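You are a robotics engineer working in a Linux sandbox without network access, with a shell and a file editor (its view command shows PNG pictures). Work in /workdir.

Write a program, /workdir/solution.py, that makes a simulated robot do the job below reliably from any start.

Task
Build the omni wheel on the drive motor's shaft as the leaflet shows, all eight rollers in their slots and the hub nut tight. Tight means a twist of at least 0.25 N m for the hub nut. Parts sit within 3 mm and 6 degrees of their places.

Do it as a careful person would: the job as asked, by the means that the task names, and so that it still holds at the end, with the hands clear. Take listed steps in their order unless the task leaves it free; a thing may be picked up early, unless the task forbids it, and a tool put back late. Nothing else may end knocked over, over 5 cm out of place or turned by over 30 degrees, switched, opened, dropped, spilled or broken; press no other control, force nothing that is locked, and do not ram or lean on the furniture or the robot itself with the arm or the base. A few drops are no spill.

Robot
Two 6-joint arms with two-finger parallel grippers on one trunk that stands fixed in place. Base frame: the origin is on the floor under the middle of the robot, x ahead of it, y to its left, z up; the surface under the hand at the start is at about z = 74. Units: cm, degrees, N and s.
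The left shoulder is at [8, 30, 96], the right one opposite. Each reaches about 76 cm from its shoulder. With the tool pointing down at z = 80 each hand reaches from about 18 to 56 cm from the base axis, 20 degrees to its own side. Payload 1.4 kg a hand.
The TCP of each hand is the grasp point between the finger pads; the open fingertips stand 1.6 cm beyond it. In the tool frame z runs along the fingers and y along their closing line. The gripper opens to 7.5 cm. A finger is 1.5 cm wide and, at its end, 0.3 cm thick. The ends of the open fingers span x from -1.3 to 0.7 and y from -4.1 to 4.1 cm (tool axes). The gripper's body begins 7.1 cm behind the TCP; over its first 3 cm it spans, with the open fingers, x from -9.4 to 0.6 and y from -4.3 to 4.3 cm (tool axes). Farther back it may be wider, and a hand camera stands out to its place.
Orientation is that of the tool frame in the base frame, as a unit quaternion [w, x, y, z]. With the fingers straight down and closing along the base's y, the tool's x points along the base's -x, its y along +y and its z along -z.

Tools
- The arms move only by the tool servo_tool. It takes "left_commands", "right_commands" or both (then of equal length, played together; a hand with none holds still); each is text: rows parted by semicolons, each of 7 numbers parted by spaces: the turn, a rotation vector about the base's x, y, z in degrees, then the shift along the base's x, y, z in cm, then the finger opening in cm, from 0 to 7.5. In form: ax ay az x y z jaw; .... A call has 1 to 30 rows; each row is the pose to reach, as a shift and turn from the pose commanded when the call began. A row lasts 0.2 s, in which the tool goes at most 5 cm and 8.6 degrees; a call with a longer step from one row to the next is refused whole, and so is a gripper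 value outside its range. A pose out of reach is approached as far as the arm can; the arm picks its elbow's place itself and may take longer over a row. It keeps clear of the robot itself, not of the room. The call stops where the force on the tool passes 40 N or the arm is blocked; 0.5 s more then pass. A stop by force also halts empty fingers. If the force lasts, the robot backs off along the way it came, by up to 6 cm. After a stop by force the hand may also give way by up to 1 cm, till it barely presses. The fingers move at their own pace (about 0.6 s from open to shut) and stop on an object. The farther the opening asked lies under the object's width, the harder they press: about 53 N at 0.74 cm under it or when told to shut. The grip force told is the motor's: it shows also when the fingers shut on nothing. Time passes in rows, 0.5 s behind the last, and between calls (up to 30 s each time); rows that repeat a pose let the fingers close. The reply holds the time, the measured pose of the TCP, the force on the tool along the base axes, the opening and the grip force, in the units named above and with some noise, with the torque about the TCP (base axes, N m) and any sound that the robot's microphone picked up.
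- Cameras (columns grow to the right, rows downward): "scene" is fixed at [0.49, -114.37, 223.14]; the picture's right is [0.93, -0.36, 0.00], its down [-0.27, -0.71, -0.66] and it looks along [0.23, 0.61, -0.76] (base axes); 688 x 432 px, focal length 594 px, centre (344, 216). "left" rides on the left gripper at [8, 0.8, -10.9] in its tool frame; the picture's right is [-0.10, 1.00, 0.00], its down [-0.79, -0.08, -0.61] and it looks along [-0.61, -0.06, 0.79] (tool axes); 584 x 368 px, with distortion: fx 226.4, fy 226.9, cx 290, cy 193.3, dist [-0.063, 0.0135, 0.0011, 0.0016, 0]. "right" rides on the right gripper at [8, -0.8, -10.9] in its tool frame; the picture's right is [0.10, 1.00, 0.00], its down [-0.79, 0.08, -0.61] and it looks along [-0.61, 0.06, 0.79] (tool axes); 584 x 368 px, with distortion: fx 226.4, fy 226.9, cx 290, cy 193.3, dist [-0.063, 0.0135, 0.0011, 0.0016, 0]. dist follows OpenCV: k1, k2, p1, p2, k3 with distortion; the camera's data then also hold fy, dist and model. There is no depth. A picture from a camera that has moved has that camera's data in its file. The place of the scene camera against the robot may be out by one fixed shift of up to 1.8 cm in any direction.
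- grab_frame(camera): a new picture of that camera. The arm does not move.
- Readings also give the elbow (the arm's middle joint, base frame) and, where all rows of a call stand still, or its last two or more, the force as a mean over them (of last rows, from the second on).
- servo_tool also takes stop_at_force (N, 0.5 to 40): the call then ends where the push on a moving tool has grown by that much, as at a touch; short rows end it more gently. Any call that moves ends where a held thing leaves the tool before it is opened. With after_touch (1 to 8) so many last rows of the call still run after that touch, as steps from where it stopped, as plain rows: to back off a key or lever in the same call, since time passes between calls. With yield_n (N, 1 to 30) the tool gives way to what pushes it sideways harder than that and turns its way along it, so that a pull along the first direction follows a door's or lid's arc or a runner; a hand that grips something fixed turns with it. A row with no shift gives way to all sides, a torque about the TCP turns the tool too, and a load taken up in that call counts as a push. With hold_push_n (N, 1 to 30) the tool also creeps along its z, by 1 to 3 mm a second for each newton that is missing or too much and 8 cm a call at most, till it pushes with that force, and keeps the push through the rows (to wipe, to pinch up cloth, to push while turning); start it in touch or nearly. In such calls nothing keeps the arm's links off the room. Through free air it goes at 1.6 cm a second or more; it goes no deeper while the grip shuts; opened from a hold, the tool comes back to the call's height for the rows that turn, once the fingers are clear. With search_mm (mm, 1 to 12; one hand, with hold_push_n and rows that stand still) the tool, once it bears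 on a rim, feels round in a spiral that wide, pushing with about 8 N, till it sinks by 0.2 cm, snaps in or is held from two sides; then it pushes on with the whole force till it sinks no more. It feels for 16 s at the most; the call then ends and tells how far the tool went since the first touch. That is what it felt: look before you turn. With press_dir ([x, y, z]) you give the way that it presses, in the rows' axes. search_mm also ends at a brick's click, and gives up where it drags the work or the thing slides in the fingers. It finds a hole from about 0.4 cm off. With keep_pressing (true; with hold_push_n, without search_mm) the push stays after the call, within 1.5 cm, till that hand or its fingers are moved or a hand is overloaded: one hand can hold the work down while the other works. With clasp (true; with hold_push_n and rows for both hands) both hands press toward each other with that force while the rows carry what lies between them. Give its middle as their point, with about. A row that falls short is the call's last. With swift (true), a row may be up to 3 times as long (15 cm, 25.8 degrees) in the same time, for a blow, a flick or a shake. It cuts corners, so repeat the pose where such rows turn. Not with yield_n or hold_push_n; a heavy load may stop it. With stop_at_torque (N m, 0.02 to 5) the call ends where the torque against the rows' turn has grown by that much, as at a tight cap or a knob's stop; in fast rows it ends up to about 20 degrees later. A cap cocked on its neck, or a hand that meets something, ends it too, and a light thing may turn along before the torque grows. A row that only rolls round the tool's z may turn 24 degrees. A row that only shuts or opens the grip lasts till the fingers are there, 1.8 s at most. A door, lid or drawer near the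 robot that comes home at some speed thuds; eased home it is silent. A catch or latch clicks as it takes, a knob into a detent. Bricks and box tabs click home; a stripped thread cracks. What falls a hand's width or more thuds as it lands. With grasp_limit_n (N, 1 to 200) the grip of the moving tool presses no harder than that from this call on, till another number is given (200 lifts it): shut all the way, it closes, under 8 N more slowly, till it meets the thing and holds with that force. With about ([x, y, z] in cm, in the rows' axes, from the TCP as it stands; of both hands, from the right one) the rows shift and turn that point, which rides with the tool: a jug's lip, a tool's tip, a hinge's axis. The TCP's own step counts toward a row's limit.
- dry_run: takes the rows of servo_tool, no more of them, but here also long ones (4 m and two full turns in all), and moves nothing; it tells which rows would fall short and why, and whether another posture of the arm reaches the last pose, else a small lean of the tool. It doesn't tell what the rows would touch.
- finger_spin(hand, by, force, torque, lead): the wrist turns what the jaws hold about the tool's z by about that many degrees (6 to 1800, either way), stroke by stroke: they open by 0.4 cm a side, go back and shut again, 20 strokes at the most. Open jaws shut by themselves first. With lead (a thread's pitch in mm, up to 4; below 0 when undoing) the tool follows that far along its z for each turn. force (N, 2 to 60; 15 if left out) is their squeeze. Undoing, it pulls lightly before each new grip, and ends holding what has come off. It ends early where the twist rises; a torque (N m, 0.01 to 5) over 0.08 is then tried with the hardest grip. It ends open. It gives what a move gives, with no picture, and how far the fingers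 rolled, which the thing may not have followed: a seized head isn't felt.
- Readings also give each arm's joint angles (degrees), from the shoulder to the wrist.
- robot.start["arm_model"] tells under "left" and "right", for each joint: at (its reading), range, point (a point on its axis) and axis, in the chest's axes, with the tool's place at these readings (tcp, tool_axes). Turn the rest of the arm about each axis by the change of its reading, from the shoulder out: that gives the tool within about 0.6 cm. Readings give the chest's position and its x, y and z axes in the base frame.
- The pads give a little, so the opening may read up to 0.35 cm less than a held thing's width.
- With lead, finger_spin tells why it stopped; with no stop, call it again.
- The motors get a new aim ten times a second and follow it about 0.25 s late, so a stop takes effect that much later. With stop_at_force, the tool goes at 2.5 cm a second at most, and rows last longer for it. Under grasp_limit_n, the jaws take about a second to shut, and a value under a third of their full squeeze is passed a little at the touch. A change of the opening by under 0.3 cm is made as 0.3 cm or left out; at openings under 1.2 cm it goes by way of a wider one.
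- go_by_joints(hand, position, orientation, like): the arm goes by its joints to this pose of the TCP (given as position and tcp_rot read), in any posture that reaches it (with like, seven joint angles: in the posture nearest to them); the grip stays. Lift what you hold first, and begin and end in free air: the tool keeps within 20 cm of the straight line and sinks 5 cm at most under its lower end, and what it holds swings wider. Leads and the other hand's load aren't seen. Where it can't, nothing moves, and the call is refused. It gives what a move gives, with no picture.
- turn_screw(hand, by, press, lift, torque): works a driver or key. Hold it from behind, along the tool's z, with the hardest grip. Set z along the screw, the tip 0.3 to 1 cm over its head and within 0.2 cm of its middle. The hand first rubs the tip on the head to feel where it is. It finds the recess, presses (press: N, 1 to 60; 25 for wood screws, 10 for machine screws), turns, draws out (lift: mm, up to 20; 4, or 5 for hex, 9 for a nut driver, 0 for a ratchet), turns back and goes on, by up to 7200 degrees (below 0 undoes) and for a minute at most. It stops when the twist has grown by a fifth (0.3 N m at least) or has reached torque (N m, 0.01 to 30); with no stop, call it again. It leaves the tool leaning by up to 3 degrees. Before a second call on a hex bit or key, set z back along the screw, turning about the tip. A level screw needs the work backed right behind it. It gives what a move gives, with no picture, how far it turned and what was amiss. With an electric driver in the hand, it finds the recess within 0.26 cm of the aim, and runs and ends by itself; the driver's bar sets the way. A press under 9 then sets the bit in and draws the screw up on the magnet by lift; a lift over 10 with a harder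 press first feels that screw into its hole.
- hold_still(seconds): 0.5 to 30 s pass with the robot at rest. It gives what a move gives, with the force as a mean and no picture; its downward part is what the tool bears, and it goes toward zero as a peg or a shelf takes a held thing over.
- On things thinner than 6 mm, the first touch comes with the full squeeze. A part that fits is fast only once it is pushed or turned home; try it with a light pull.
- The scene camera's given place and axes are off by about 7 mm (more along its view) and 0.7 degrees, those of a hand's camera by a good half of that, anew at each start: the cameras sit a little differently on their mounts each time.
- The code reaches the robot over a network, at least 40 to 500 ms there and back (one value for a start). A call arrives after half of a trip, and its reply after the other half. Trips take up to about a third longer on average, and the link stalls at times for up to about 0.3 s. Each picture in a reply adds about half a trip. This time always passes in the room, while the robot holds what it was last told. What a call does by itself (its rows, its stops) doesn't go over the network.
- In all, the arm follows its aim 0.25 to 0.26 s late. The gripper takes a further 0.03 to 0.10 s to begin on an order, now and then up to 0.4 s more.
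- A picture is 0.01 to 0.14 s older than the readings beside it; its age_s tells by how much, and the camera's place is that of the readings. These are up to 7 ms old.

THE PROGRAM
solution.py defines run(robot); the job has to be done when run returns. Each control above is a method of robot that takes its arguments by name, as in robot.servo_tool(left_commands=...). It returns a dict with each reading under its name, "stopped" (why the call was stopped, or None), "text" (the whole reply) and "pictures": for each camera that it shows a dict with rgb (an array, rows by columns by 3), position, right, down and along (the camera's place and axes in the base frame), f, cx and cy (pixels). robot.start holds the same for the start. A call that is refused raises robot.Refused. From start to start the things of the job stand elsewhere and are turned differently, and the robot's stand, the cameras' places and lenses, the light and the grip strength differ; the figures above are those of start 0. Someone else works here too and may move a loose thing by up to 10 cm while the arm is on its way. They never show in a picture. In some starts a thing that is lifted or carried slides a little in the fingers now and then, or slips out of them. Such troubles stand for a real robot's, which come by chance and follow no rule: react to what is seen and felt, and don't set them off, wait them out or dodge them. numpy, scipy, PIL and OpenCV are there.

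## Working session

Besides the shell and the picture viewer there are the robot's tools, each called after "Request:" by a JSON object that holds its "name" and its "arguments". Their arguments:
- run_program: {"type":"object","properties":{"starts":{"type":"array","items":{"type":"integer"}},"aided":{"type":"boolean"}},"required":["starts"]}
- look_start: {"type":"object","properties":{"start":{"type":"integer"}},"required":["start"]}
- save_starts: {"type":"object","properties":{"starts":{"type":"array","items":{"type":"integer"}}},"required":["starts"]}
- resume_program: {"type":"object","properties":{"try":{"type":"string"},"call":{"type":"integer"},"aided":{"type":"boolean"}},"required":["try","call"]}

Start 0 reads:
time: 0.0
left_position: [30.64, 30.03, 102.17]
left_tcp_rot: [0.001, 0.01, 1.0, 0.005]
left_wrist_force: [0.0, 0.5, -0.6]
left_torque: [0.01, 0.01, 0.0]
left_width: 7.49
left_gripper_force: 0.1
left_joint angles: [0.4, 4.5, 0.0, 90.4, 85.0, 90.6, -0.6]
left_elbow: [10.12, 29.99, 122.27]
right_position: [24.49, -48.0, 102.51]
right_tcp_rot: [0.003, 0.005, 1.0, -0.005]
right_wrist_force: [0.4, 0.6, -0.6]
right_torque: [-0.04, -0.01, 0.01]
right_width: 7.49
right_gripper_force: 0.0
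right_joint angles: [-38.1, 4.3, 0.0, 89.8, 85.2, 90.2, -37.5]
right_elbow: [9.12, -32.5, 122.28]
chest position: [0.0, 0.01, 95.99]
chest axes: [[1.0, -0.0004, 0.0], [0.0004, 1.0, 0.0], [0.0, 0.0, 1.0]]
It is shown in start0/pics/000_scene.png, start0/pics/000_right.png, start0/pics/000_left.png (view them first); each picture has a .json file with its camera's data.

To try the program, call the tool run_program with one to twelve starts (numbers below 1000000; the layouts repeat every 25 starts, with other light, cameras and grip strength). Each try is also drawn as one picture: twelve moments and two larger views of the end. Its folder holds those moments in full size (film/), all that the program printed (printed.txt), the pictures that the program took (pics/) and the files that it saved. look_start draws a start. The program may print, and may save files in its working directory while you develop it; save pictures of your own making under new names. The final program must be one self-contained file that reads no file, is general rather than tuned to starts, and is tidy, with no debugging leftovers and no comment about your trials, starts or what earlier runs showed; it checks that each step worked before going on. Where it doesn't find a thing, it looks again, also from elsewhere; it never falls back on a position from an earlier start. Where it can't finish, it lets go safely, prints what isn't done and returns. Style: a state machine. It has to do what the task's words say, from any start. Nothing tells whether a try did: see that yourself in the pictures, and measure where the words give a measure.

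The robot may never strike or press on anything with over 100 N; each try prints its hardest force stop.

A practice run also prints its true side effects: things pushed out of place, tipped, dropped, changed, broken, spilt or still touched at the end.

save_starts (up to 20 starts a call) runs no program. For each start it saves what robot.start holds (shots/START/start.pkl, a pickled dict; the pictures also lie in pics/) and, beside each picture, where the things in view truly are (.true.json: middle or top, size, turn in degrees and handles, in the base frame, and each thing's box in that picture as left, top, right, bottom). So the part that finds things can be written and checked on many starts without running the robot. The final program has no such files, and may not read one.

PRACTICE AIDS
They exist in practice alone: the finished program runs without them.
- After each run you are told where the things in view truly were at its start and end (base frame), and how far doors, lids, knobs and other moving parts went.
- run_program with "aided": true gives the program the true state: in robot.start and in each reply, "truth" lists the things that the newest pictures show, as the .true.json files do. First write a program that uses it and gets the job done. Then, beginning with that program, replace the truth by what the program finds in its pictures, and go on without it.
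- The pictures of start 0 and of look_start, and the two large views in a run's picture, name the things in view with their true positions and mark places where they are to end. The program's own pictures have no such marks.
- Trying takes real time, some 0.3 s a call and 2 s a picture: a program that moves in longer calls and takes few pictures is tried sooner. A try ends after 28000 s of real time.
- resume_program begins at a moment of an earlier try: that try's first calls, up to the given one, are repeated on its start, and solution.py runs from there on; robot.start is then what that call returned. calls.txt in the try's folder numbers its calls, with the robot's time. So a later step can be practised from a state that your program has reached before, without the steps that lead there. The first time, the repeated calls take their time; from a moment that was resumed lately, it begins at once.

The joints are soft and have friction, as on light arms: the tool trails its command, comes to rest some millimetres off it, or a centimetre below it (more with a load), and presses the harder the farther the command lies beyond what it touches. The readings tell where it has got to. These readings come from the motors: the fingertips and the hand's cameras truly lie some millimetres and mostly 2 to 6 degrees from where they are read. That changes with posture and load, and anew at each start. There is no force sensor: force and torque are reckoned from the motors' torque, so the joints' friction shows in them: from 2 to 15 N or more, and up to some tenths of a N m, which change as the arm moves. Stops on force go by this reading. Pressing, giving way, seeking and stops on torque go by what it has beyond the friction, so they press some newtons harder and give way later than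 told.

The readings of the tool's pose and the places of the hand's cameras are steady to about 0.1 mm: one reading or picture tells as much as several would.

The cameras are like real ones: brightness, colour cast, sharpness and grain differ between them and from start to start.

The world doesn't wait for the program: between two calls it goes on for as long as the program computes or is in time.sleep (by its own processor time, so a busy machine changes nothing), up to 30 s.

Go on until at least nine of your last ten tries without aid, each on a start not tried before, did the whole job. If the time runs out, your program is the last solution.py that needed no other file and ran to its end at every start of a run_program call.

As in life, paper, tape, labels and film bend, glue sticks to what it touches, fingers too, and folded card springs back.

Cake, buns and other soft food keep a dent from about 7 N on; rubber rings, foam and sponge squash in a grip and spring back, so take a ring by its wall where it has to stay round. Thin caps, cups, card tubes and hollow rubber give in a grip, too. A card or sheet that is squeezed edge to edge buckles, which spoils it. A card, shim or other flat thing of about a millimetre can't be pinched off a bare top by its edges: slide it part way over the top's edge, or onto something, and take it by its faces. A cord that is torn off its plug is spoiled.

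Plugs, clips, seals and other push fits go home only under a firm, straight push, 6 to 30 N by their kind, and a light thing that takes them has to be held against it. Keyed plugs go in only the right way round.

```bash
cd /workdir; ls -laR . | head -50; cat start0/pics/*.json; nproc; free -g; python3 -c "import cv2, scipy, numpy; print(cv2.__version__, scipy.__version__, numpy.__version__)"
```

```text
.:
total 16
drwxr-xr-x  4 agent agent 4096 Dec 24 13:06 .
drwxr-xr-x 22 root  root  4096 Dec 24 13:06 ..
drwxr-xr-x  2 agent agent 4096 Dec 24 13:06 pics
drwxr-xr-x  3 agent agent 4096 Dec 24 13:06 start0

./pics:
total 8
drwxr-xr-x 2 agent agent 4096 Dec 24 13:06 .
drwxr-xr-x 4 agent agent 4096 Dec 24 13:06 ..

./start0:
total 12
drwxr-xr-x 3 agent agent 4096 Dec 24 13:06 .
drwxr-xr-x 4 agent agent 4096 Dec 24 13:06 ..
drwxr-xr-x 2 agent agent 4096 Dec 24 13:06 pics

./start0/pics:
total 1012
drwxr-xr-x 2 agent agent   4096 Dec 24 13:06 .
drwxr-xr-x 3 agent agent   4096 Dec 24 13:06 ..
-rw-r--r-- 1 agent agent    271 Jan  1  1970 000_left.json
-rw-r--r-- 1 agent agent 303416 Jan  1  1970 000_left.png
-rw-r--r-- 1 agent agent    274 Jan  1  1970 000_right.json
-rw-r--r-- 1 agent agent 300152 Jan  1  1970 000_right.png
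-rw-r--r-- 1 agent agent    196 Jan  1  1970 000_scene.json
-rw-r--r-- 1 agent agent 402199 Jan  1  1970 000_scene.png
{"position": [22.59, 30.79, 113.09], "right": [0.1162, 0.9932, 0.0121], "down": [0.7839, -0.0991, 0.613], "along": [0.61, -0.0617, -0.7899], "f": 226.4, "cx": 290.0, "cy": 193.3, "fy": 226.9, "dist": [-0.063, 0.0135, 0.0011, 0.0016, 0], "model": "radial", "age_s": 0.107}{"position": [16.34, -48.62, 113.3], "right": [-0.0869, 0.9961, -0.0104], "down": [0.7827, 0.0747, 0.6178], "along": [0.6162, 0.0455, -0.7862], "f": 226.4, "cx": 290.0, "cy": 193.3, "fy": 226.9, "dist": [-0.063, 0.0135, 0.0011, 0.0016, 0], "model": "radial", "age_s": 0.082}{"position": [0.49, -114.37, 223.14], "right": [0.934, -0.3572, 0.0], "down": [-0.2698, -0.7055, -0.6554], "along": [0.2341, 0.6121, -0.7553], "f": 593.5, "cx": 344.0, "cy": 216.0, "age_s": 0.085}2
               total        used        free      shared  buff/cache   available
Mem:               3           0           3           0           0           3
Swap:              0           0           0
4.12.0 1.16.1 2.3.5
```

View /workdir/start0/pics/000_scene.png

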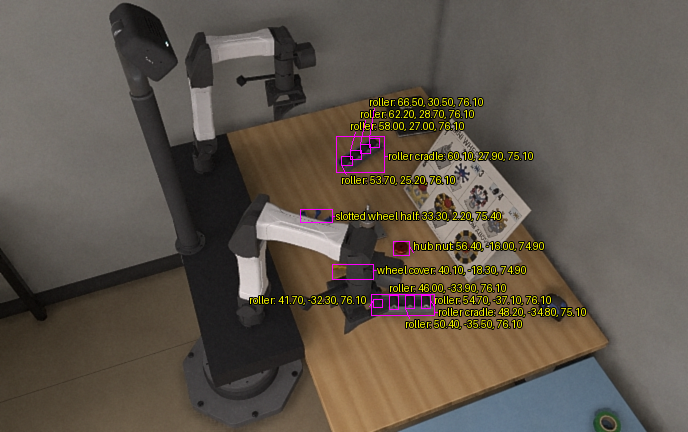

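View /workdir/start0/pics/000_right.png

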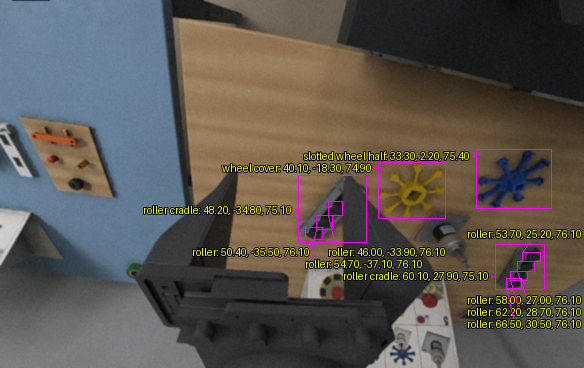

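View /workdir/start0/pics/000_left.png

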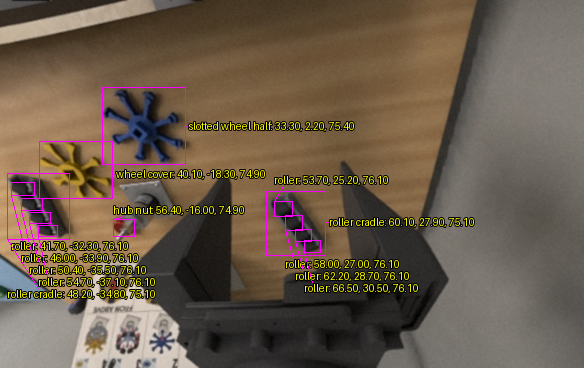

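Request:
{"name": "save_starts", "arguments": {"starts": [0,1,2,3,4,5,6,7,8,9,10,11,12]}}

```text
shots/0: start.pkl, pics/000_scene.true.json, pics/000_right.true.json, pics/000_left.true.json
shots/1: start.pkl, pics/000_scene.true.json, pics/000_right.true.json, pics/000_left.true.json
shots/2: start.pkl, pics/000_scene.true.json, pics/000_right.true.json, pics/000_left.true.json
shots/3: start.pkl, pics/000_scene.true.json, pics/000_right.true.json, pics/000_left.true.json
shots/4: start.pkl, pics/000_scene.true.json, pics/000_right.true.json, pics/000_left.true.json
shots/5: start.pkl, pics/000_scene.true.json, pics/000_right.true.json, pics/000_left.true.json
shots/6: start.pkl, pics/000_scene.true.json, pics/000_right.true.json, pics/000_left.true.json
shots/7: start.pkl, pics/000_scene.true.json, pics/000_right.true.json, pics/000_left.true.json
shots/8: start.pkl, pics/000_scene.true.json, pics/000_right.true.json, pics/000_left.true.json
shots/9: start.pkl, pics/000_scene.true.json, pics/000_right.true.json, pics/000_left.true.json
shots/10: start.pkl, pics/000_scene.true.json, pics/000_right.true.json, pics/000_left.true.json
shots/11: start.pkl, pics/000_scene.true.json, pics/000_right.true.json, pics/000_left.true.json
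shots/12: start.pkl, pics/000_scene.true.json, pics/000_right.true.json, pics/000_left.true.json
```

Request:
{"name": "look_start", "arguments": {"start": 1}}

```text
time: 0.0
left_position: [27.44, 19.02, 102.66]
left_tcp_rot: [0.003, 0.004, 1.0, -0.006]
left_wrist_force: [0.1, 0.1, 0.1]
left_torque: [0.0, -0.02, 0.03]
left_width: 7.5
left_gripper_force: 0.0
left_joint angles: [22.8, 2.1, 0.0, 91.7, 85.5, 89.5, 22.3]
left_elbow: [8.81, 28.8, 122.41]
right_position: [39.71, -30.06, 88.33]
right_tcp_rot: [0.001, -0.004, 1.0, 0.005]
right_wrist_force: [0.0, -0.7, -0.6]
right_torque: [-0.01, 0.03, -0.02]
right_width: 7.5
right_gripper_force: 0.0
right_joint angles: [-0.3, 26.8, 0.0, 93.6, 59.5, 89.4, -0.7]
right_elbow: [19.88, -30.08, 119.6]
chest position: [0.0, 0.01, 96.01]
chest axes: [[1.0, 0.0, 0.0], [0.0, 1.0, 0.0], [0.0, 0.0, 1.0]]
pictures: runs/002_start1/pics/000_scene.png, runs/002_start1/pics/000_right.png, runs/002_start1/pics/000_left.png
```

```bash
cd /workdir; ls shots/0 shots/0/pics; cat shots/0/pics/000_scene.true.json; echo; python3 -c "
import pickle
d=pickle.load(open('shots/0/start.pkl','rb'))
for k,v in d.items():
    if k=='pictures':
        for c,p in v.items(): print(c,{a:(b if a!='rgb' else b.shape) for a,b in p.items()})
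    else: print(k,':',v)
"
```

```text
shots/0:
pics
start.pkl

shots/0/pics:
000_left.json
000_left.png
000_left.true.json
000_right.json
000_right.png
000_right.true.json
000_scene.json
000_scene.png
000_scene.true.json
{"time_s": 0.0, "things": [{"name": "slotted wheel half", "centre": [33.3, 2.2, 75.4], "size": [13.3, 13.3, 2.8], "yaw": 32.0, "tilt": 0, "foot_top_z": [74.0, 76.8], "box": [300, 209, 332, 222]}, {"name": "wheel cover", "centre": [40.1, -18.3, 74.9], "size": [13.3, 13.3, 1.8], "yaw": 173.0, "tilt": 0, "foot_top_z": [74.0, 75.8], "box": [332, 264, 373, 279]}, {"name": "roller", "centre": [53.7, 25.2, 76.1], "size": [4.3, 2.6, 2.6], "yaw": -68.0, "tilt": 15, "foot_top_z": [74.5, 77.7], "box": [341, 156, 352, 165]}, {"name": "roller", "centre": [58.0, 27.0, 76.1], "size": [4.3, 2.6, 2.6], "yaw": -68.0, "tilt": 15, "foot_top_z": [74.5, 77.7], "box": [350, 150, 361, 159]}, {"name": "roller", "centre": [62.2, 28.7, 76.1], "size": [4.3, 2.6, 2.6], "yaw": -68.0, "tilt": 15, "foot_top_z": [74.5, 77.7], "box": [360, 144, 370, 153]}, {"name": "roller", "centre": [66.5, 30.5, 76.1], "size": [4.3, 2.6, 2.6], "yaw": -68.0, "tilt": 15, "foot_top_z": [74.5, 77.7], "box": [369, 138, 379, 147]}, {"name": "roller", "centre": [41.7, -32.3, 76.1], "size": [4.3, 2.6, 2.6], "yaw": -110.0, "tilt": 15, "foot_top_z": [74.5, 77.7], "box": [373, 299, 382, 307]}, {"name": "roller", "centre": [46.0, -33.9, 76.1], "size": [4.3, 2.6, 2.6], "yaw": -110.0, "tilt": 15, "foot_top_z": [74.5, 77.7], "box": [389, 295, 398, 309]}, {"name": "roller", "centre": [50.4, -35.5, 76.1], "size": [4.3, 2.6, 2.6], "yaw": -110.0, "tilt": 15, "foot_top_z": [74.5, 77.7], "box": [405, 295, 414, 308]}, {"name": "roller", "centre": [54.7, -37.1, 76.1], "size": [4.3, 2.6, 2.6], "yaw": -110.0, "tilt": 15, "foot_top_z":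 [74.5, 77.7], "box": [421, 295, 430, 308]}, {"name": "hub nut", "centre": [56.4, -16.0, 74.9], "size": [4.8, 4.8, 1.8], "yaw": 150.0, "tilt": 0, "foot_top_z": [74.0, 75.7], "box": [393, 241, 409, 255]}, {"name": "roller cradle", "centre": [48.2, -34.8, 75.1], "size": [6.2, 18.0, 2.3], "yaw": -110.0, "tilt": 0, "foot_top_z": [74.0, 76.3], "box": [371, 294, 434, 315]}, {"name": "roller cradle", "centre": [60.1, 27.9, 75.1], "size": [6.2, 18.0, 2.3], "yaw": -68.0, "tilt": 0, "foot_top_z": [74.0, 76.3], "box": [336, 136, 384, 172]}]}
stopped : None
text : time: 0.0
left_position: [30.64, 30.03, 102.17]
left_tcp_rot: [0.001, 0.01, 1.0, 0.005]
left_wrist_force: [0.0, 0.5, -0.6]
left_torque: [0.01, 0.01, 0.0]
left_width: 7.49
left_gripper_force: 0.1
left_joint angles: [0.4, 4.5, 0.0, 90.4, 85.0, 90.6, -0.6]
left_elbow: [10.12, 29.99, 122.27]
right_position: [24.49, -48.0, 102.51]
right_tcp_rot: [0.003, 0.005, 1.0, -0.005]
right_wrist_force: [0.4, 0.6, -0.6]
right_torque: [-0.04, -0.01, 0.01]
right_width: 7.49
right_gripper_force: 0.0
right_joint angles: [-38.1, 4.3, 0.0, 89.8, 85.2, 90.2, -37.5]
right_elbow: [9.12, -32.5, 122.28]
chest position: [0.0, 0.01, 95.99]
chest axes: [[1.0, -0.0004, 0.0], [0.0004, 1.0, 0.0], [0.0, 0.0, 1.0]]
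time : 0.0
left_position : [30.64, 30.03, 102.17]
left_tcp_rot : [0.001, 0.01, 1.0, 0.005]
left_wrist_force : [0.0, 0.5, -0.6]
left_torque : [0.01, 0.01, 0.0]
left_width : 7.49
left_gripper_force : 0.1
left_joint angles : [0.4, 4.5, 0.0, 90.4, 85.0, 90.6, -0.6]
left_elbow : [10.12, 29.99, 122.27]
right_position : [24.49, -48.0, 102.51]
right_tcp_rot : [0.003, 0.005, 1.0, -0.005]
right_wrist_force : [0.4, 0.6, -0.6]
right_torque : [-0.04, -0.01, 0.01]
right_width : 7.49
right_gripper_force : 0.0
right_joint angles : [-38.1, 4.3, 0.0, 89.8, 85.2, 90.2, -37.5]
right_elbow : [9.12, -32.5, 122.28]
chest position : [0.0, 0.01, 95.99]
chest axes : [[1.0, -0.0004, 0.0], [0.0004, 1.0, 0.0], [0.0, 0.0, 1.0]]
scene {'position': array([   0.49, -114.37,  223.14]), 'right': array([ 0.934 , -0.3572,  0.    ]), 'down': array([-0.2698, -0.7055, -0.6554]), 'along': array([ 0.2341,  0.6121, -0.7553]), 'f': 593.5, 'cx': 344.0, 'cy': 216.0, 'age_s': 0.085, 'rgb': (432, 688, 3)}
right {'position': array([ 16.34, -48.62, 113.3 ]), 'right': array([-0.0869,  0.9961, -0.0104]), 'down': array([0.7827, 0.0747, 0.6178]), 'along': array([ 0.6162,  0.0455, -0.7862]), 'f': 226.4, 'cx': 290.0, 'cy': 193.3, 'fy': 226.9, 'dist': array([-0.063 ,  0.0135,  0.0011,  0.0016,  0.    ]), 'model': 'radial', 'age_s': 0.082, 'rgb': (368, 584, 3)}
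left {'position': array([ 22.59,  30.79, 113.09]), 'right': array([0.1162, 0.9932, 0.0121]), 'down': array([ 0.7839, -0.0991,  0.613 ]), 'along': array([ 0.61  , -0.0617, -0.7899]), 'f': 226.4, 'cx': 290.0, 'cy': 193.3, 'fy': 226.9, 'dist': array([-0.063 ,  0.0135,  0.0011,  0.0016,  0.    ]), 'model': 'radial', 'age_s': 0.107, 'rgb': (368, 584, 3)}
arm_model : {'left': {'at': [0.43, 4.53, 0.0, 90.35, 85.04, 90.62, -0.62], 'range': [[-148.0, 173.0], [-88.0, 118.0], [0.0, 0.0], [2.0, 175.0], [-88.0, 88.0], [2.0, 178.0], [-118.0, 118.0]], 'point': [[6.0, 30.0, -4.09], [8.0, 29.98, 0.0], [8.0, 29.98, 0.0], [10.09, 29.97, 26.32], [35.01, 29.78, 30.21], [38.97, 29.76, 22.81], [35.02, 29.82, 19.28]], 'axis': [[0.0, 0.0, -1.0], [0.0074, 1.0, 0.0], [0.0, 0.0, 0.0], [0.0074, 1.0, 0.0], [0.0074, 1.0, 0.0], [1.0, -0.0074, 0.0013], [-0.0014, -0.0109, 0.9999]], 'slides': [False, False, False, False, False, False, False], 'tcp': [30.64, 30.05, 6.18], 'tool_axes': [[-0.9998, 0.0182, -0.0012], [0.0182, 0.9998, 0.0109], [0.0014, 0.0109, -0.9999]]}, 'right': {'at': [-38.07, 4.33, 0.0, 89.77, 85.2, 90.25, -37.51], 'range': [[-148.0, 173.0], [-88.0, 118.0], [0.0, 0.0], [2.0, 175.0], [-88.0, 88.0], [2.0, 178.0], [-118.0, 118.0]], 'point': [[6.0, -30.0, -4.09], [7.58, -31.23, 0.0], [7.58, -31.23, 0.0], [9.14, -32.46, 26.32], [28.72, -47.79, 30.56], [31.9, -50.28, 23.21], [28.82, -47.89, 19.63]], 'axis': [[0.0, 0.0, 1.0], [0.6166, 0.7873, 0.0], [0.0, 0.0, 0.0], [0.6166, 0.7873, 0.0], [0.6166, 0.7873, 0.0], [-0.7872, 0.6165, -0.0123], [0.007, -0.011, -0.9999]], 'slides': [False, False, False, False, False, False, False], 'tcp': [24.51, -47.99, 6.5], 'tool_axes': [[-0.9999, 0.0098, -0.0071], [0.0098, 0.9999, -0.0109], [0.007, -0.011, -0.9999]]}}
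```

View /workdir/runs/002_start1/pics/000_scene.png

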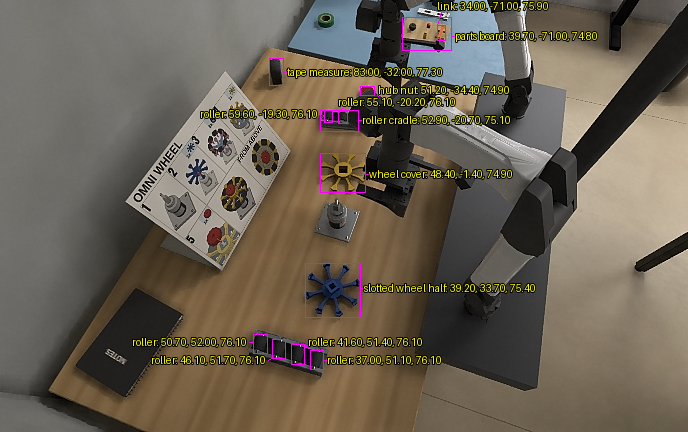

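View /workdir/runs/002_start1/pics/000_right.png

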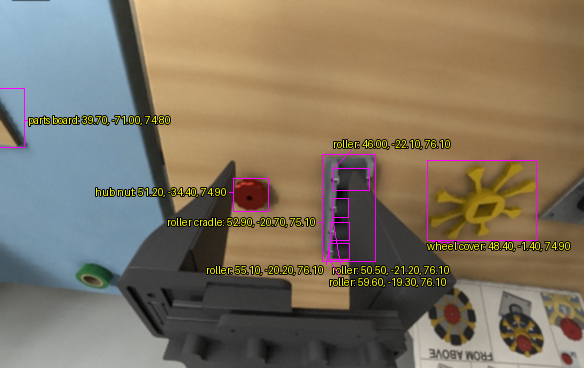

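Request:
{"name": "save_starts", "arguments": {"starts": [13,14,15,16,17,18,19,20,21,22,23,24]}}

```text
shots/13: start.pkl, pics/000_scene.true.json, pics/000_right.true.json, pics/000_left.true.json
shots/14: start.pkl, pics/000_scene.true.json, pics/000_right.true.json, pics/000_left.true.json
shots/15: start.pkl, pics/000_scene.true.json, pics/000_right.true.json, pics/000_left.true.json
shots/16: start.pkl, pics/000_scene.true.json, pics/000_right.true.json, pics/000_left.true.json
shots/17: start.pkl, pics/000_scene.true.json, pics/000_right.true.json, pics/000_left.true.json
shots/18: start.pkl, pics/000_scene.true.json, pics/000_right.true.json, pics/000_left.true.json
shots/19: start.pkl, pics/000_scene.true.json, pics/000_right.true.json, pics/000_left.true.json
shots/20: start.pkl, pics/000_scene.true.json, pics/000_right.true.json, pics/000_left.true.json
shots/21: start.pkl, pics/000_scene.true.json, pics/000_right.true.json, pics/000_left.true.json
shots/22: start.pkl, pics/000_scene.true.json, pics/000_right.true.json, pics/000_left.true.json
shots/23: start.pkl, pics/000_scene.true.json, pics/000_right.true.json, pics/000_left.true.json
shots/24: start.pkl, pics/000_scene.true.json, pics/000_right.true.json, pics/000_left.true.json
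```

```bash
cd /workdir; mkdir -p tmp; cat > mont.py <<'E'
import pickle,sys,cv2,numpy as np
def load(s): return pickle.load(open(f'shots/{s}/start.pkl','rb'))
ims=[]
for s in range(0,6):
    d=load(s); im=d['pictures']['scene']['rgb'].copy()
    cv2.putText(im,str(s),(5,25),0,1,(255,0,0),2); ims.append(im)
    print(s,im.shape)
M=np.vstack([np.hstack(ims[i:i+2]) for i in range(0,6,2)])
cv2.imwrite('tmp/m.png',M[...,::-1])
E
python3 mont.py
```

```text
0 (432, 688, 3)
1 (432, 688, 3)
2 (432, 688, 3)
3 (432, 688, 3)
4 (432, 688, 3)
5 (432, 688, 3)
```

View /workdir/tmp/m.png

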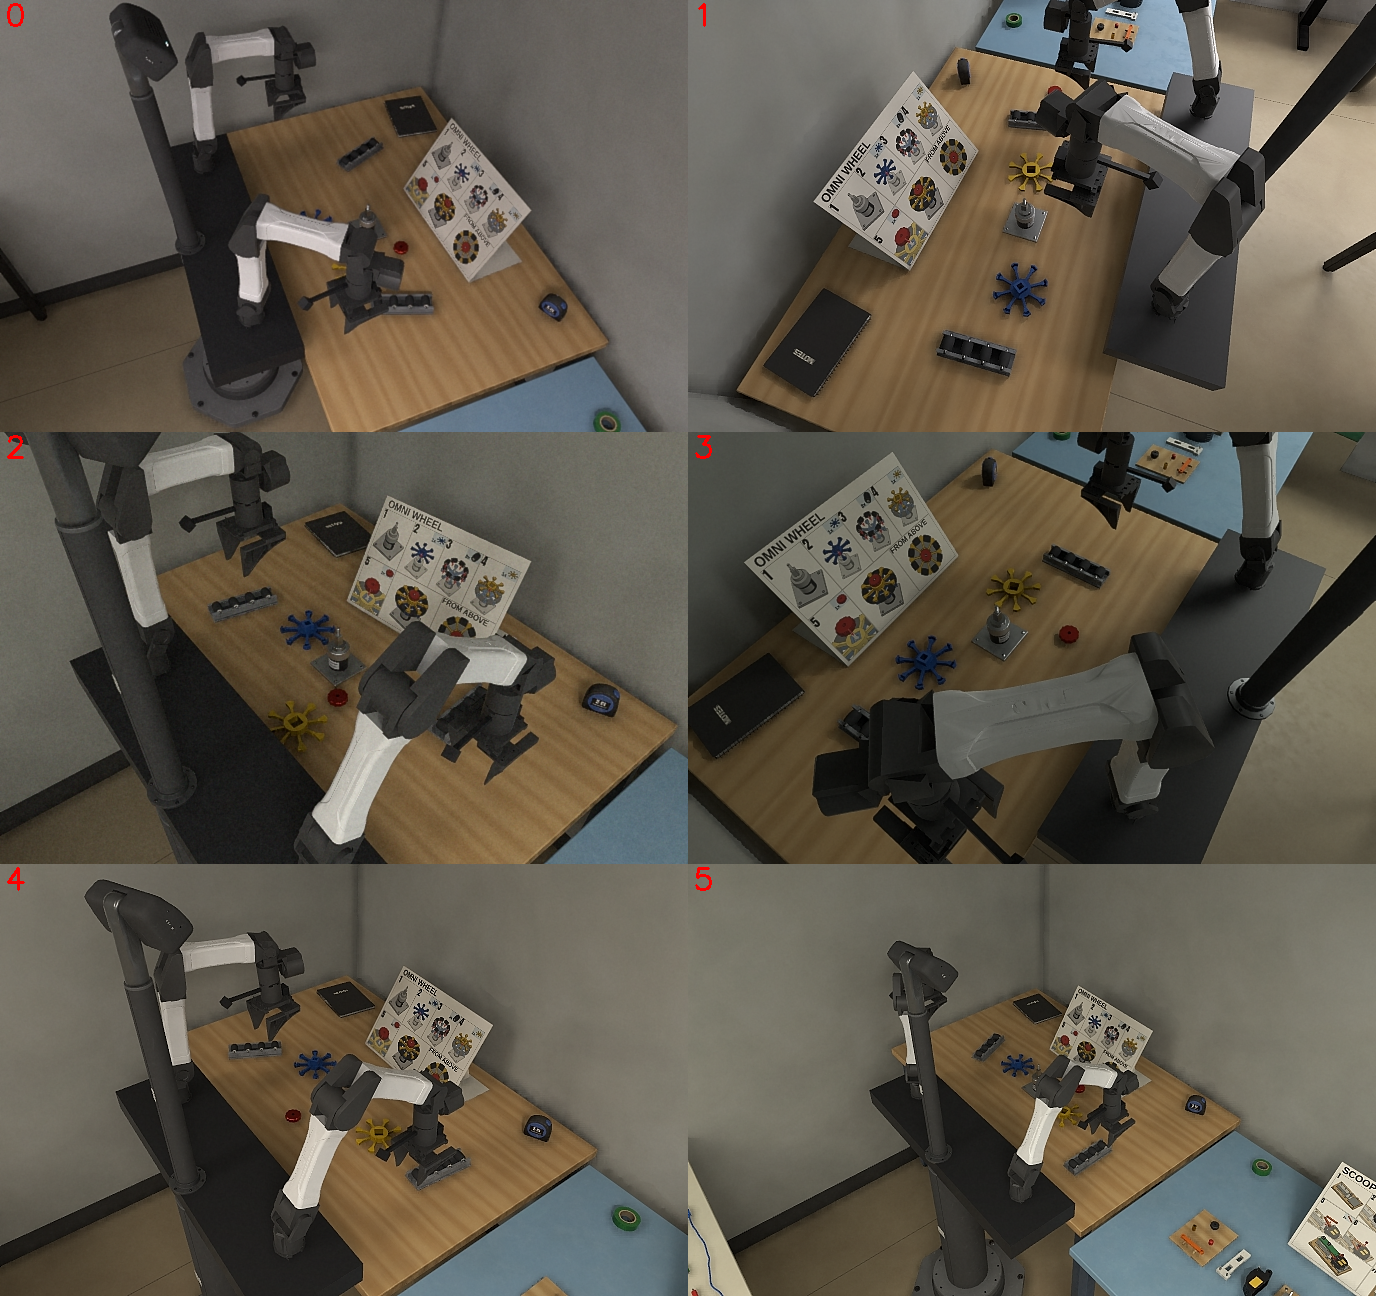

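```bash
cd /workdir; cat > lay.py <<'E'
import pickle,json,glob,numpy as np
for s in range(25):
    d=pickle.load(open(f'shots/{s}/start.pkl','rb'))
    T={}
    for c in ['scene','left','right']:
        for t in json.load(open(f'shots/{s}/pics/000_{c}.true.json'))['things']:
            T[(t['name'],tuple(t['centre']))]=t
    print('== ',s,'L',d['left_position'],'R',d['right_position'],'chest',d['chest position'], 'scene',d['pictures']['scene']['position'],d['pictures']['scene']['f'],d['pictures']['left']['f'],d['pictures']['left']['rgb'].shape)
    print('   '+' | '.join(f"{k[0][:14]} {t['centre']} y{t['yaw']:.0f}" for k,t in sorted(T.items()) if k[0] in('slotted wheel half','wheel cover','hub nut','roller cradle') or 'motor' in k[0]))
    names=set(k[0] for k in T)
    if s==0: alln=set()
    alln|=names
    for k,t in T.items():
        if s<3 and k[0] not in ('roller',): print('      ',k[0],t['size'],t['foot_top_z'],{a:b for a,b in t.items() if a not in('name','size','centre','yaw','tilt','foot_top_z','box')})
print(alln)
E
python3 lay.py
python3 - <<'E'
import pickle,cv2
d=pickle.load(open('/workdir/shots/3/start.pkl','rb'))
im=d['pictures']['scene']['rgb'][10:280,40:440]
cv2.imwrite('/workdir/tmp/m.png',cv2.resize(cv2.convertScaleAbs(im,alpha=1.6)[...,::-1],None,fx=4,fy=4,interpolation=cv2.INTER_CUBIC))
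E
```

```text
==  0 L [30.64, 30.03, 102.17] R [24.49, -48.0, 102.51] chest [0.0, 0.01, 95.99] scene [   0.49 -114.37  223.14] 593.5 226.4 (368, 584, 3)
   hub nut [56.4, -16.0, 74.9] y150 | roller cradle [48.2, -34.8, 75.1] y-110 | roller cradle [60.1, 27.9, 75.1] y-68 | slotted wheel  [33.3, 2.2, 75.4] y32 | wheel cover [40.1, -18.3, 74.9] y173
       slotted wheel half [13.3, 13.3, 2.8] [74.0, 76.8] {}
       wheel cover [13.3, 13.3, 1.8] [74.0, 75.8] {}
       hub nut [4.8, 4.8, 1.8] [74.0, 75.7] {}
       roller cradle [6.2, 18.0, 2.3] [74.0, 76.3] {}
       roller cradle [6.2, 18.0, 2.3] [74.0, 76.3] {}
==  1 L [27.44, 19.02, 102.66] R [39.71, -30.06, 88.33] chest [0.0, 0.01, 96.01] scene [ 26.74  63.61 171.39] 396.8 226.4 (368, 584, 3)
   hub nut [51.2, -34.4, 74.9] y37 | roller cradle [52.9, -20.7, 75.1] y-78 | slotted wheel  [39.2, 33.7, 75.4] y-34 | wheel cover [48.4, -1.4, 74.9] y17
       slotted wheel half [13.3, 13.3, 2.8] [74.0, 76.8] {}
       wheel cover [13.3, 13.3, 1.8] [74.0, 75.8] {}
       hub nut [4.8, 4.8, 1.8] [74.0, 75.7] {}
       roller cradle [6.2, 18.0, 2.3] [74.0, 76.3] {}
       link [8.4, 1.3, 0.8] [75.5, 76.3] {}
       parts board [13.0, 17.0, 1.7] [74.0, 75.7] {}
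       tape measure [7.2, 3.2, 6.7] [74.0, 80.7] {}
==  2 L [29.49, 31.27, 102.5] R [39.73, -30.46, 88.24] chest [0.0, -0.01, 95.99] scene [-16.47 -65.6  177.62] 593.5 226.4 (368, 584, 3)
   hub nut [37.6, 6.4, 74.9] y-97 | roller cradle [38.1, 49.2, 75.1] y-101 | roller cradle [57.2, -14.5, 75.1] y-84 | slotted wheel  [46.2, 30.2, 75.4] y165 | wheel cover [25.6, 6.0, 74.9] y90
       slotted wheel half [13.3, 13.3, 2.8] [74.0, 76.8] {}
       wheel cover [13.3, 13.3, 1.8] [74.0, 75.8] {}
       hub nut [4.8, 4.8, 1.8] [74.0, 75.7] {}
       roller cradle [6.2, 18.0, 2.3] [74.0, 76.3] {}
       roller cradle [6.2, 18.0, 2.3] [74.0, 76.3] {}
       parts board [13.0, 17.0, 1.7] [74.0, 75.7] {}
       tape measure [7.2, 3.2, 6.7] [74.0, 80.7] {}
==  3 L [21.9, 51.02, 102.19] R [39.72, -29.82, 88.33] chest [0.0, -0.01, 95.99] scene [  9.51  56.98 163.76] 437.1 226.4 (368, 584, 3)
   hub nut [35.7, 0.3, 74.9] y-150 | roller cradle [46.0, -20.1, 75.1] y-89 | roller cradle [55.5, 45.1, 75.1] y-89 | slotted wheel  [59.5, 25.5, 75.4] y-84 | wheel cover [55.4, -4.0, 74.9] y-160
==  4 L [31.15, 24.1, 102.51] R [39.6, -30.25, 88.26] chest [0.0, -0.0, 96.01] scene [ -30.9  -101.45  198.63] 593.5 226.4 (368, 584, 3)
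   hub nut [34.0, 15.2, 74.9] y19 | roller cradle [40.9, 51.4, 75.1] y-118 | roller cradle [55.3, -25.7, 75.1] y-95 | slotted wheel  [53.6, 33.1, 75.4] y-145 | wheel cover [50.2, -5.8, 74.9] y146
==  5 L [20.92, 51.72, 102.28] R [39.75, -29.7, 88.28] chest [-0.01, -0.01, 96.01] scene [ -63.91 -126.18  228.32] 593.5 226.4 (368, 584, 3)
   hub nut [61.7, 4.7, 74.9] y-139 | roller cradle [39.6, -24.6, 75.1] y-89 | roller cradle [49.8, 49.8, 75.1] y-67 | slotted wheel  [52.2, 32.2, 75.4] y62 | wheel cover [47.7, -2.1, 74.9] y111
==  6 L [27.69, 18.75, 102.46] R [39.73, -30.04, 88.32] chest [-0.01, -0.02, 96.01] scene [-20.64  60.34 193.56] 589.5 226.4 (368, 584, 3)
   hub nut [49.6, -7.4, 74.9] y-131 | roller cradle [41.0, 47.2, 75.1] y-103 | roller cradle [49.7, -25.7, 75.1] y-77 | slotted wheel  [30.8, 22.7, 75.4] y-97 | wheel cover [34.2, 4.1, 74.9] y-54
==  7 L [26.02, 47.08, 102.24] R [26.94, -45.95, 102.26] chest [-0.01, -0.01, 96.0] scene [ 27.48  54.33 172.2 ] 478.9 226.4 (368, 584, 3)
   hub nut [47.2, -40.2, 74.9] y-85 | roller cradle [51.2, -28.6, 75.1] y-109 | roller cradle [55.3, 41.1, 75.1] y-60 | slotted wheel  [58.6, 21.1, 75.4] y-46 | wheel cover [34.1, -1.3, 74.9] y-96
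==  8 L [28.62, 17.14, 102.52] R [39.69, -30.24, 88.27] chest [0.0, 0.0, 95.99] scene [  10.92 -104.35  216.08] 593.5 226.4 (368, 584, 3)
   hub nut [62.9, -13.8, 74.9] y-148 | roller cradle [47.8, -30.0, 75.1] y-75 | roller cradle [49.0, 42.3, 75.1] y-54 | slotted wheel  [35.8, 14.0, 75.4] y80 | wheel cover [47.5, -10.2, 74.9] y18
==  9 L [26.36, 7.25, 102.46] R [29.78, -14.6, 102.57] chest [-0.02, 0.01, 95.99] scene [-33.91 -77.72 166.95] 593.5 226.4 (368, 584, 3)
   hub nut [64.8, -33.9, 74.9] y-20 | roller cradle [42.0, 29.3, 75.1] y-84 | slotted wheel  [51.5, 13.4, 75.4] y-30 | wheel cover [41.7, -20.0, 74.9] y-149
==  10 L [28.27, 17.66, 102.72] R [39.79, -30.04, 88.35] chest [-0.02, 0.0, 96.01] scene [-64.28 -75.19 190.39] 593.5 226.4 (368, 584, 3)
   roller cradle [41.0, -25.3, 75.1] y-60 | slotted wheel  [56.3, 30.0, 75.4] y54 | wheel cover [32.1, 2.5, 74.9] y-69
==  11 L [30.17, 14.56, 102.63] R [27.96, -44.12, 101.96] chest [-0.02, -0.0, 95.99] scene [-18.9  -72.77 183.15] 593.5 226.4 (368, 584, 3)
   hub nut [44.7, -31.4, 74.9] y84 | roller cradle [41.5, -19.0, 75.1] y-93 | roller cradle [49.8, 38.3, 75.1] y-85 | slotted wheel  [34.9, 17.9, 75.4] y31 | wheel cover [60.8, -8.0, 74.9] y-19
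==  12 L [29.29, 16.05, 102.53] R [28.75, -42.61, 102.07] chest [0.01, 0.0, 96.01] scene [2.3500e+00 1.1000e-01 2.1793e+02] 593.5 226.4 (368, 584, 3)
   hub nut [62.0, -4.8, 74.9] y-95 | roller cradle [44.5, 45.4, 75.1] y-72 | roller cradle [51.0, -30.6, 75.1] y-64 | slotted wheel  [55.3, 28.1, 75.4] y105 | wheel cover [40.7, -8.8, 74.9] y53
==  13 L [27.0, 45.33, 102.29] R [29.84, -15.81, 103.04] chest [-0.0, -0.0, 96.01] scene [ 32.45 -72.59 152.12] 426.7 226.4 (368, 584, 3)
   hub nut [47.3, -16.5, 74.9] y-170 | roller cradle [43.5, -40.3, 75.1] y-114 | roller cradle [56.9, 31.5, 75.1] y-105 | slotted wheel  [49.3, 16.7, 75.4] y83 | wheel cover [33.5, -4.8, 74.9] y-32
==  14 L [29.7, 15.2, 102.69] R [26.08, -46.41, 102.2] chest [-0.01, -0.0, 95.99] scene [ 11.36 -85.4  185.39] 593.5 226.4 (368, 584, 3)
   hub nut [44.0, -17.7, 74.9] y77 | roller cradle [51.1, -41.2, 75.1] y-100 | roller cradle [56.2, 37.1, 75.1] y-96 | slotted wheel  [47.9, 21.8, 75.4] y-135 | wheel cover [59.1, -14.3, 74.9] y-94
==  15 L [26.06, 46.18, 102.18] R [26.27, -46.19, 102.21] chest [0.02, 0.0, 95.99] scene [ 29.67 -73.44 150.23] 437.5 226.4 (368, 584, 3)
   hub nut [38.8, -39.2, 74.9] y4 | roller cradle [49.3, 42.0, 75.1] y-65 | roller cradle [55.0, -33.1, 75.1] y-61 | slotted wheel  [53.2, 21.6, 75.4] y-14 | wheel cover [37.2, -5.3, 74.9] y101
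==  16 L [23.67, 49.1, 102.53] R [39.71, -30.07, 88.35] chest [0.0, 0.01, 95.99] scene [ 23.1  -51.25 165.47] 458.1 226.4 (368, 584, 3)
   hub nut [64.5, 19.3, 74.9] y-103 | roller cradle [38.8, -24.3, 75.1] y-61 | slotted wheel  [55.7, -5.2, 75.4] y-121 | wheel cover [32.0, 3.7, 74.9] y-141
==  17 L [25.93, 46.7, 102.36] R [26.57, -45.73, 102.13] chest [-0.0, 0.01, 96.0] scene [-40.74 -68.78 171.61] 593.5 226.4 (368, 584, 3)
   hub nut [66.6, -43.1, 74.9] y-38 | roller cradle [44.1, 39.6, 75.1] y-59 | roller cradle [51.2, -24.6, 75.1] y-70 | slotted wheel  [37.5, 19.6, 75.4] y115 | wheel cover [57.7, -8.2, 74.9] y97
==  18 L [24.56, 47.84, 102.57] R [34.64, -51.21, 88.58] chest [0.0, -0.01, 96.0] scene [ 21.28 -57.73 171.96] 516.9 226.4 (368, 584, 3)
   hub nut [38.2, -13.4, 74.9] y74 | roller cradle [54.0, 38.6, 75.1] y-99 | roller cradle [54.8, -32.8, 75.1] y-125 | slotted wheel  [62.1, 23.4, 75.4] y-82 | wheel cover [56.9, -13.0, 74.9] y174
==  19 L [28.81, 16.63, 102.71] R [39.74, -30.06, 88.31] chest [0.01, -0.01, 96.0] scene [ -6.85 -68.71 112.46] 593.5 226.4 (368, 584, 3)
   hub nut [53.5, -15.9, 74.9] y-69 | roller cradle [53.1, -30.5, 75.1] y-119 | slotted wheel  [47.8, 22.1, 75.4] y65 | wheel cover [39.8, -10.0, 74.9] y-24
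==  20 L [20.2, 52.04, 102.34] R [39.78, -30.24, 88.37] chest [-0.01, -0.0, 96.0] scene [ 12.63 -55.27 157.13] 500.0 226.4 (368, 584, 3)
   hub nut [44.5, -28.5, 74.9] y-179 | roller cradle [36.6, 50.9, 75.1] y-109 | roller cradle [41.7, -15.6, 75.1] y-55 | slotted wheel  [33.7, 34.1, 75.4] y-15 | wheel cover [55.0, 5.6, 74.9] y-177
==  21 L [25.49, 9.96, 102.64] R [24.94, -47.72, 102.43] chest [-0.0, -0.01, 95.99] scene [  11.63 -105.88  223.95] 593.5 226.4 (368, 584, 3)
   hub nut [30.2, -30.2, 74.9] y-25 | roller cradle [49.6, 34.7, 75.1] y-128 | roller cradle [52.9, -38.2, 75.1] y-111 | slotted wheel  [34.7, 9.1, 75.4] y-23 | wheel cover [53.5, -12.8, 74.9] y-47
==  22 L [26.97, 45.3, 102.26] R [25.64, -47.43, 102.27] chest [0.0, 0.01, 96.0] scene [  2.15 -91.19 175.47] 593.5 226.4 (368, 584, 3)
   hub nut [34.3, -30.2, 74.9] y-56 | roller cradle [46.6, 36.7, 75.1] y-66 | roller cradle [58.9, -38.2, 75.1] y-114 | slotted wheel  [54.4, 17.5, 75.4] y-147 | wheel cover [52.1, -17.9, 74.9] y-115
==  23 L [30.63, 30.36, 102.22] R [25.64, -47.34, 102.25] chest [-0.01, 0.0, 95.99] scene [ -11.3  -109.72  212.34] 593.5 226.4 (368, 584, 3)
   hub nut [62.8, -37.1, 74.9] y-80 | roller cradle [47.9, -34.9, 75.1] y-85 | roller cradle [49.8, 37.3, 75.1] y-85 | slotted wheel  [51.6, 17.4, 75.4] y71 | wheel cover [56.7, -19.1, 74.9] y145
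==  24 L [25.07, 11.12, 102.47] R [29.17, -16.04, 102.52] chest [0.01, -0.01, 96.01] scene [ -48.3  -106.12  189.36] 593.5 226.4 (368, 584, 3)
   hub nut [34.3, -12.8, 74.9] y132 | roller cradle [43.0, 32.3, 75.1] y-115 | roller cradle [46.5, -38.5, 75.1] y-119 | slotted wheel  [59.2, 13.9, 75.4] y-139 | wheel cover [57.1, -16.6, 74.9] y137
{'wheel cover', 'roller', 'slider', 'slotted wheel half', 'link', 'parts board', 'tape measure', 'roller cradle', 'hub nut'}
```

View /workdir/tmp/m.png

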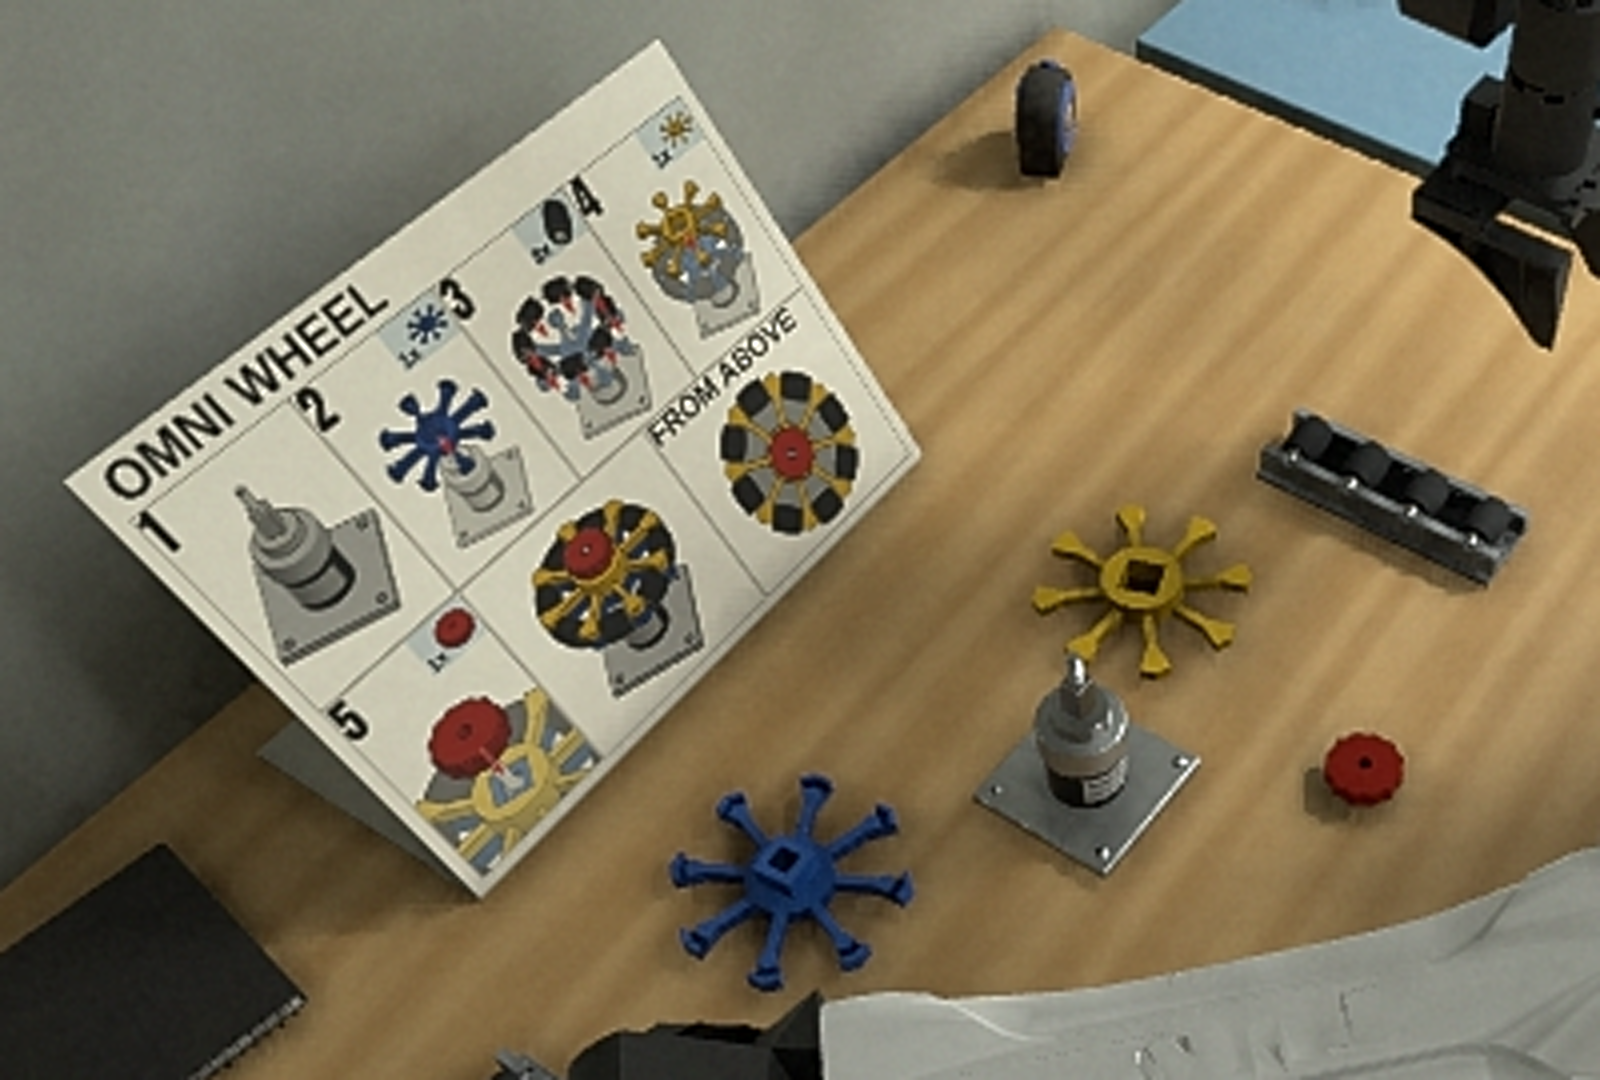

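```bash
cd /workdir; cat > solution.py <<'E'
import numpy as np, pickle
from scipy.spatial.transform import Rotation as Rot
def q2R(q): return Rot.from_quat([q[1],q[2],q[3],q[0]]).as_matrix()
DOWN=np.diag([-1.,1,-1])
def Rz(a): return Rot.from_euler('z',a,degrees=True).as_matrix()
def Ry(a): return Rot.from_euler('y',a,degrees=True).as_matrix()
class B:
    def __init__(s,robot):
        s.r=robot; s.last=robot.start; s.log=[]
    def pose(s,h): return np.array(s.last[h+'_position']),q2R(s.last[h+'_tcp_rot'])
    def move(s,h,p,R,jaw=7.5,**kw):
        p0,R0=s.pose(h)
        d=np.array(p)-p0; rv=Rot.from_matrix(R@R0.T).as_rotvec(degrees=True)
        n=int(max(1,np.ceil(max(np.linalg.norm(d)/4,np.linalg.norm(rv)/7))))
        rows=[' '.join('%.3f'%v for v in [*(rv*k/n),*(d*k/n),jaw]) for k in range(1,n+1)]
        s.last=s.r.servo_tool(**{h+'_commands':';'.join(rows)},**kw)
        p1,R1=s.pose(h)
        print('move',h,np.round(p,2),'err',np.round(p1-p,2),np.round(Rot.from_matrix(R1@R.T).as_rotvec(degrees=True),2),s.last['stopped'],list(s.last.get('pictures',{})),s.last['time'],s.last[h+'_wrist_force'])
    def pic(s,h,tag):
        r=s.r.grab_frame(camera=h)
        s.log.append((tag,h,r,s.last))
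def run(robot):
    b=B(robot)
    print(robot.start.get('truth'))
    def look(h,tgt,yaw,pitch,dist,tag):
        R=Rz(yaw)@Ry(pitch)@DOWN
        cam=np.array([8,0.8 if h=='left' else -0.8,-10.9]); al=np.array([-0.61,-0.06 if h=='left' else 0.06,0.79]); dn=np.array([-0.79,0,-0.61])
        v=al-0.25*dn; v/=np.linalg.norm(v)
        p=np.array(tgt)-R@(cam+v*dist)
        b.move(h,p,R); b.pic(h,tag)
    b.move('right',[35,-40,95],DOWN)
    print(b.last['text'])
    for yaw,pitch,d in [(0,0,21),(0,25,17),(-45,10,18)]:
        look('left',[59.5,25.5,76],yaw,pitch,d,'blue')
    for yaw,pitch,d in [(0,0,21),(0,25,17),(50,10,18)]:
        look('left',[55.5,45.1,76],yaw,pitch,d,'cradle')
    b.move('left',[45,25,95],DOWN)
    for yaw,pitch,d in [(-20,0,21),(-20,-25,17),(-50,20,18)]:
        look('left',[48.5,10,82],yaw,pitch,d,'motor')
    b.move('left',[45,25,95],DOWN)
    look('left',[75,15,85],-10,-30,25,'leaflet')
    b.move('left',[35,35,95],DOWN)
    for yaw,pitch,d in [(0,0,21),(20,25,17)]:
        look('right',[55.4,-4,75],yaw,pitch,d,'cover')
    b.move('right',[35,-10,95],DOWN)
    for yaw,pitch,d in [(40,0,19),(40,25,17)]:
        look('right',[35.7,0.3,75],yaw,pitch,d,'nut')
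    b.move('right',[35,-30,95],DOWN)
    pickle.dump(b.log,open('log.pkl','wb'))
E
python3 - <<'E'
import pickle,numpy as np
d=pickle.load(open('/workdir/shots/3/start.pkl','rb'));p=d['pictures']['scene']
u,v=40+1088/4,10+790/4
r=p['along']+(u-p['cx'])/p['f']*p['right']+(v-p['cy'])/p['f']*p['down']
print(p['position']+r*(74.3-p['position'][2])/r[2])
E
```

```text
[49.84655877 11.00339513 74.3       ]
```

```bash
cd /workdir; sed -i 's/\[48.5,10,82\]/[49.8,11,82]/' solution.py
```

```text
(no output)
```

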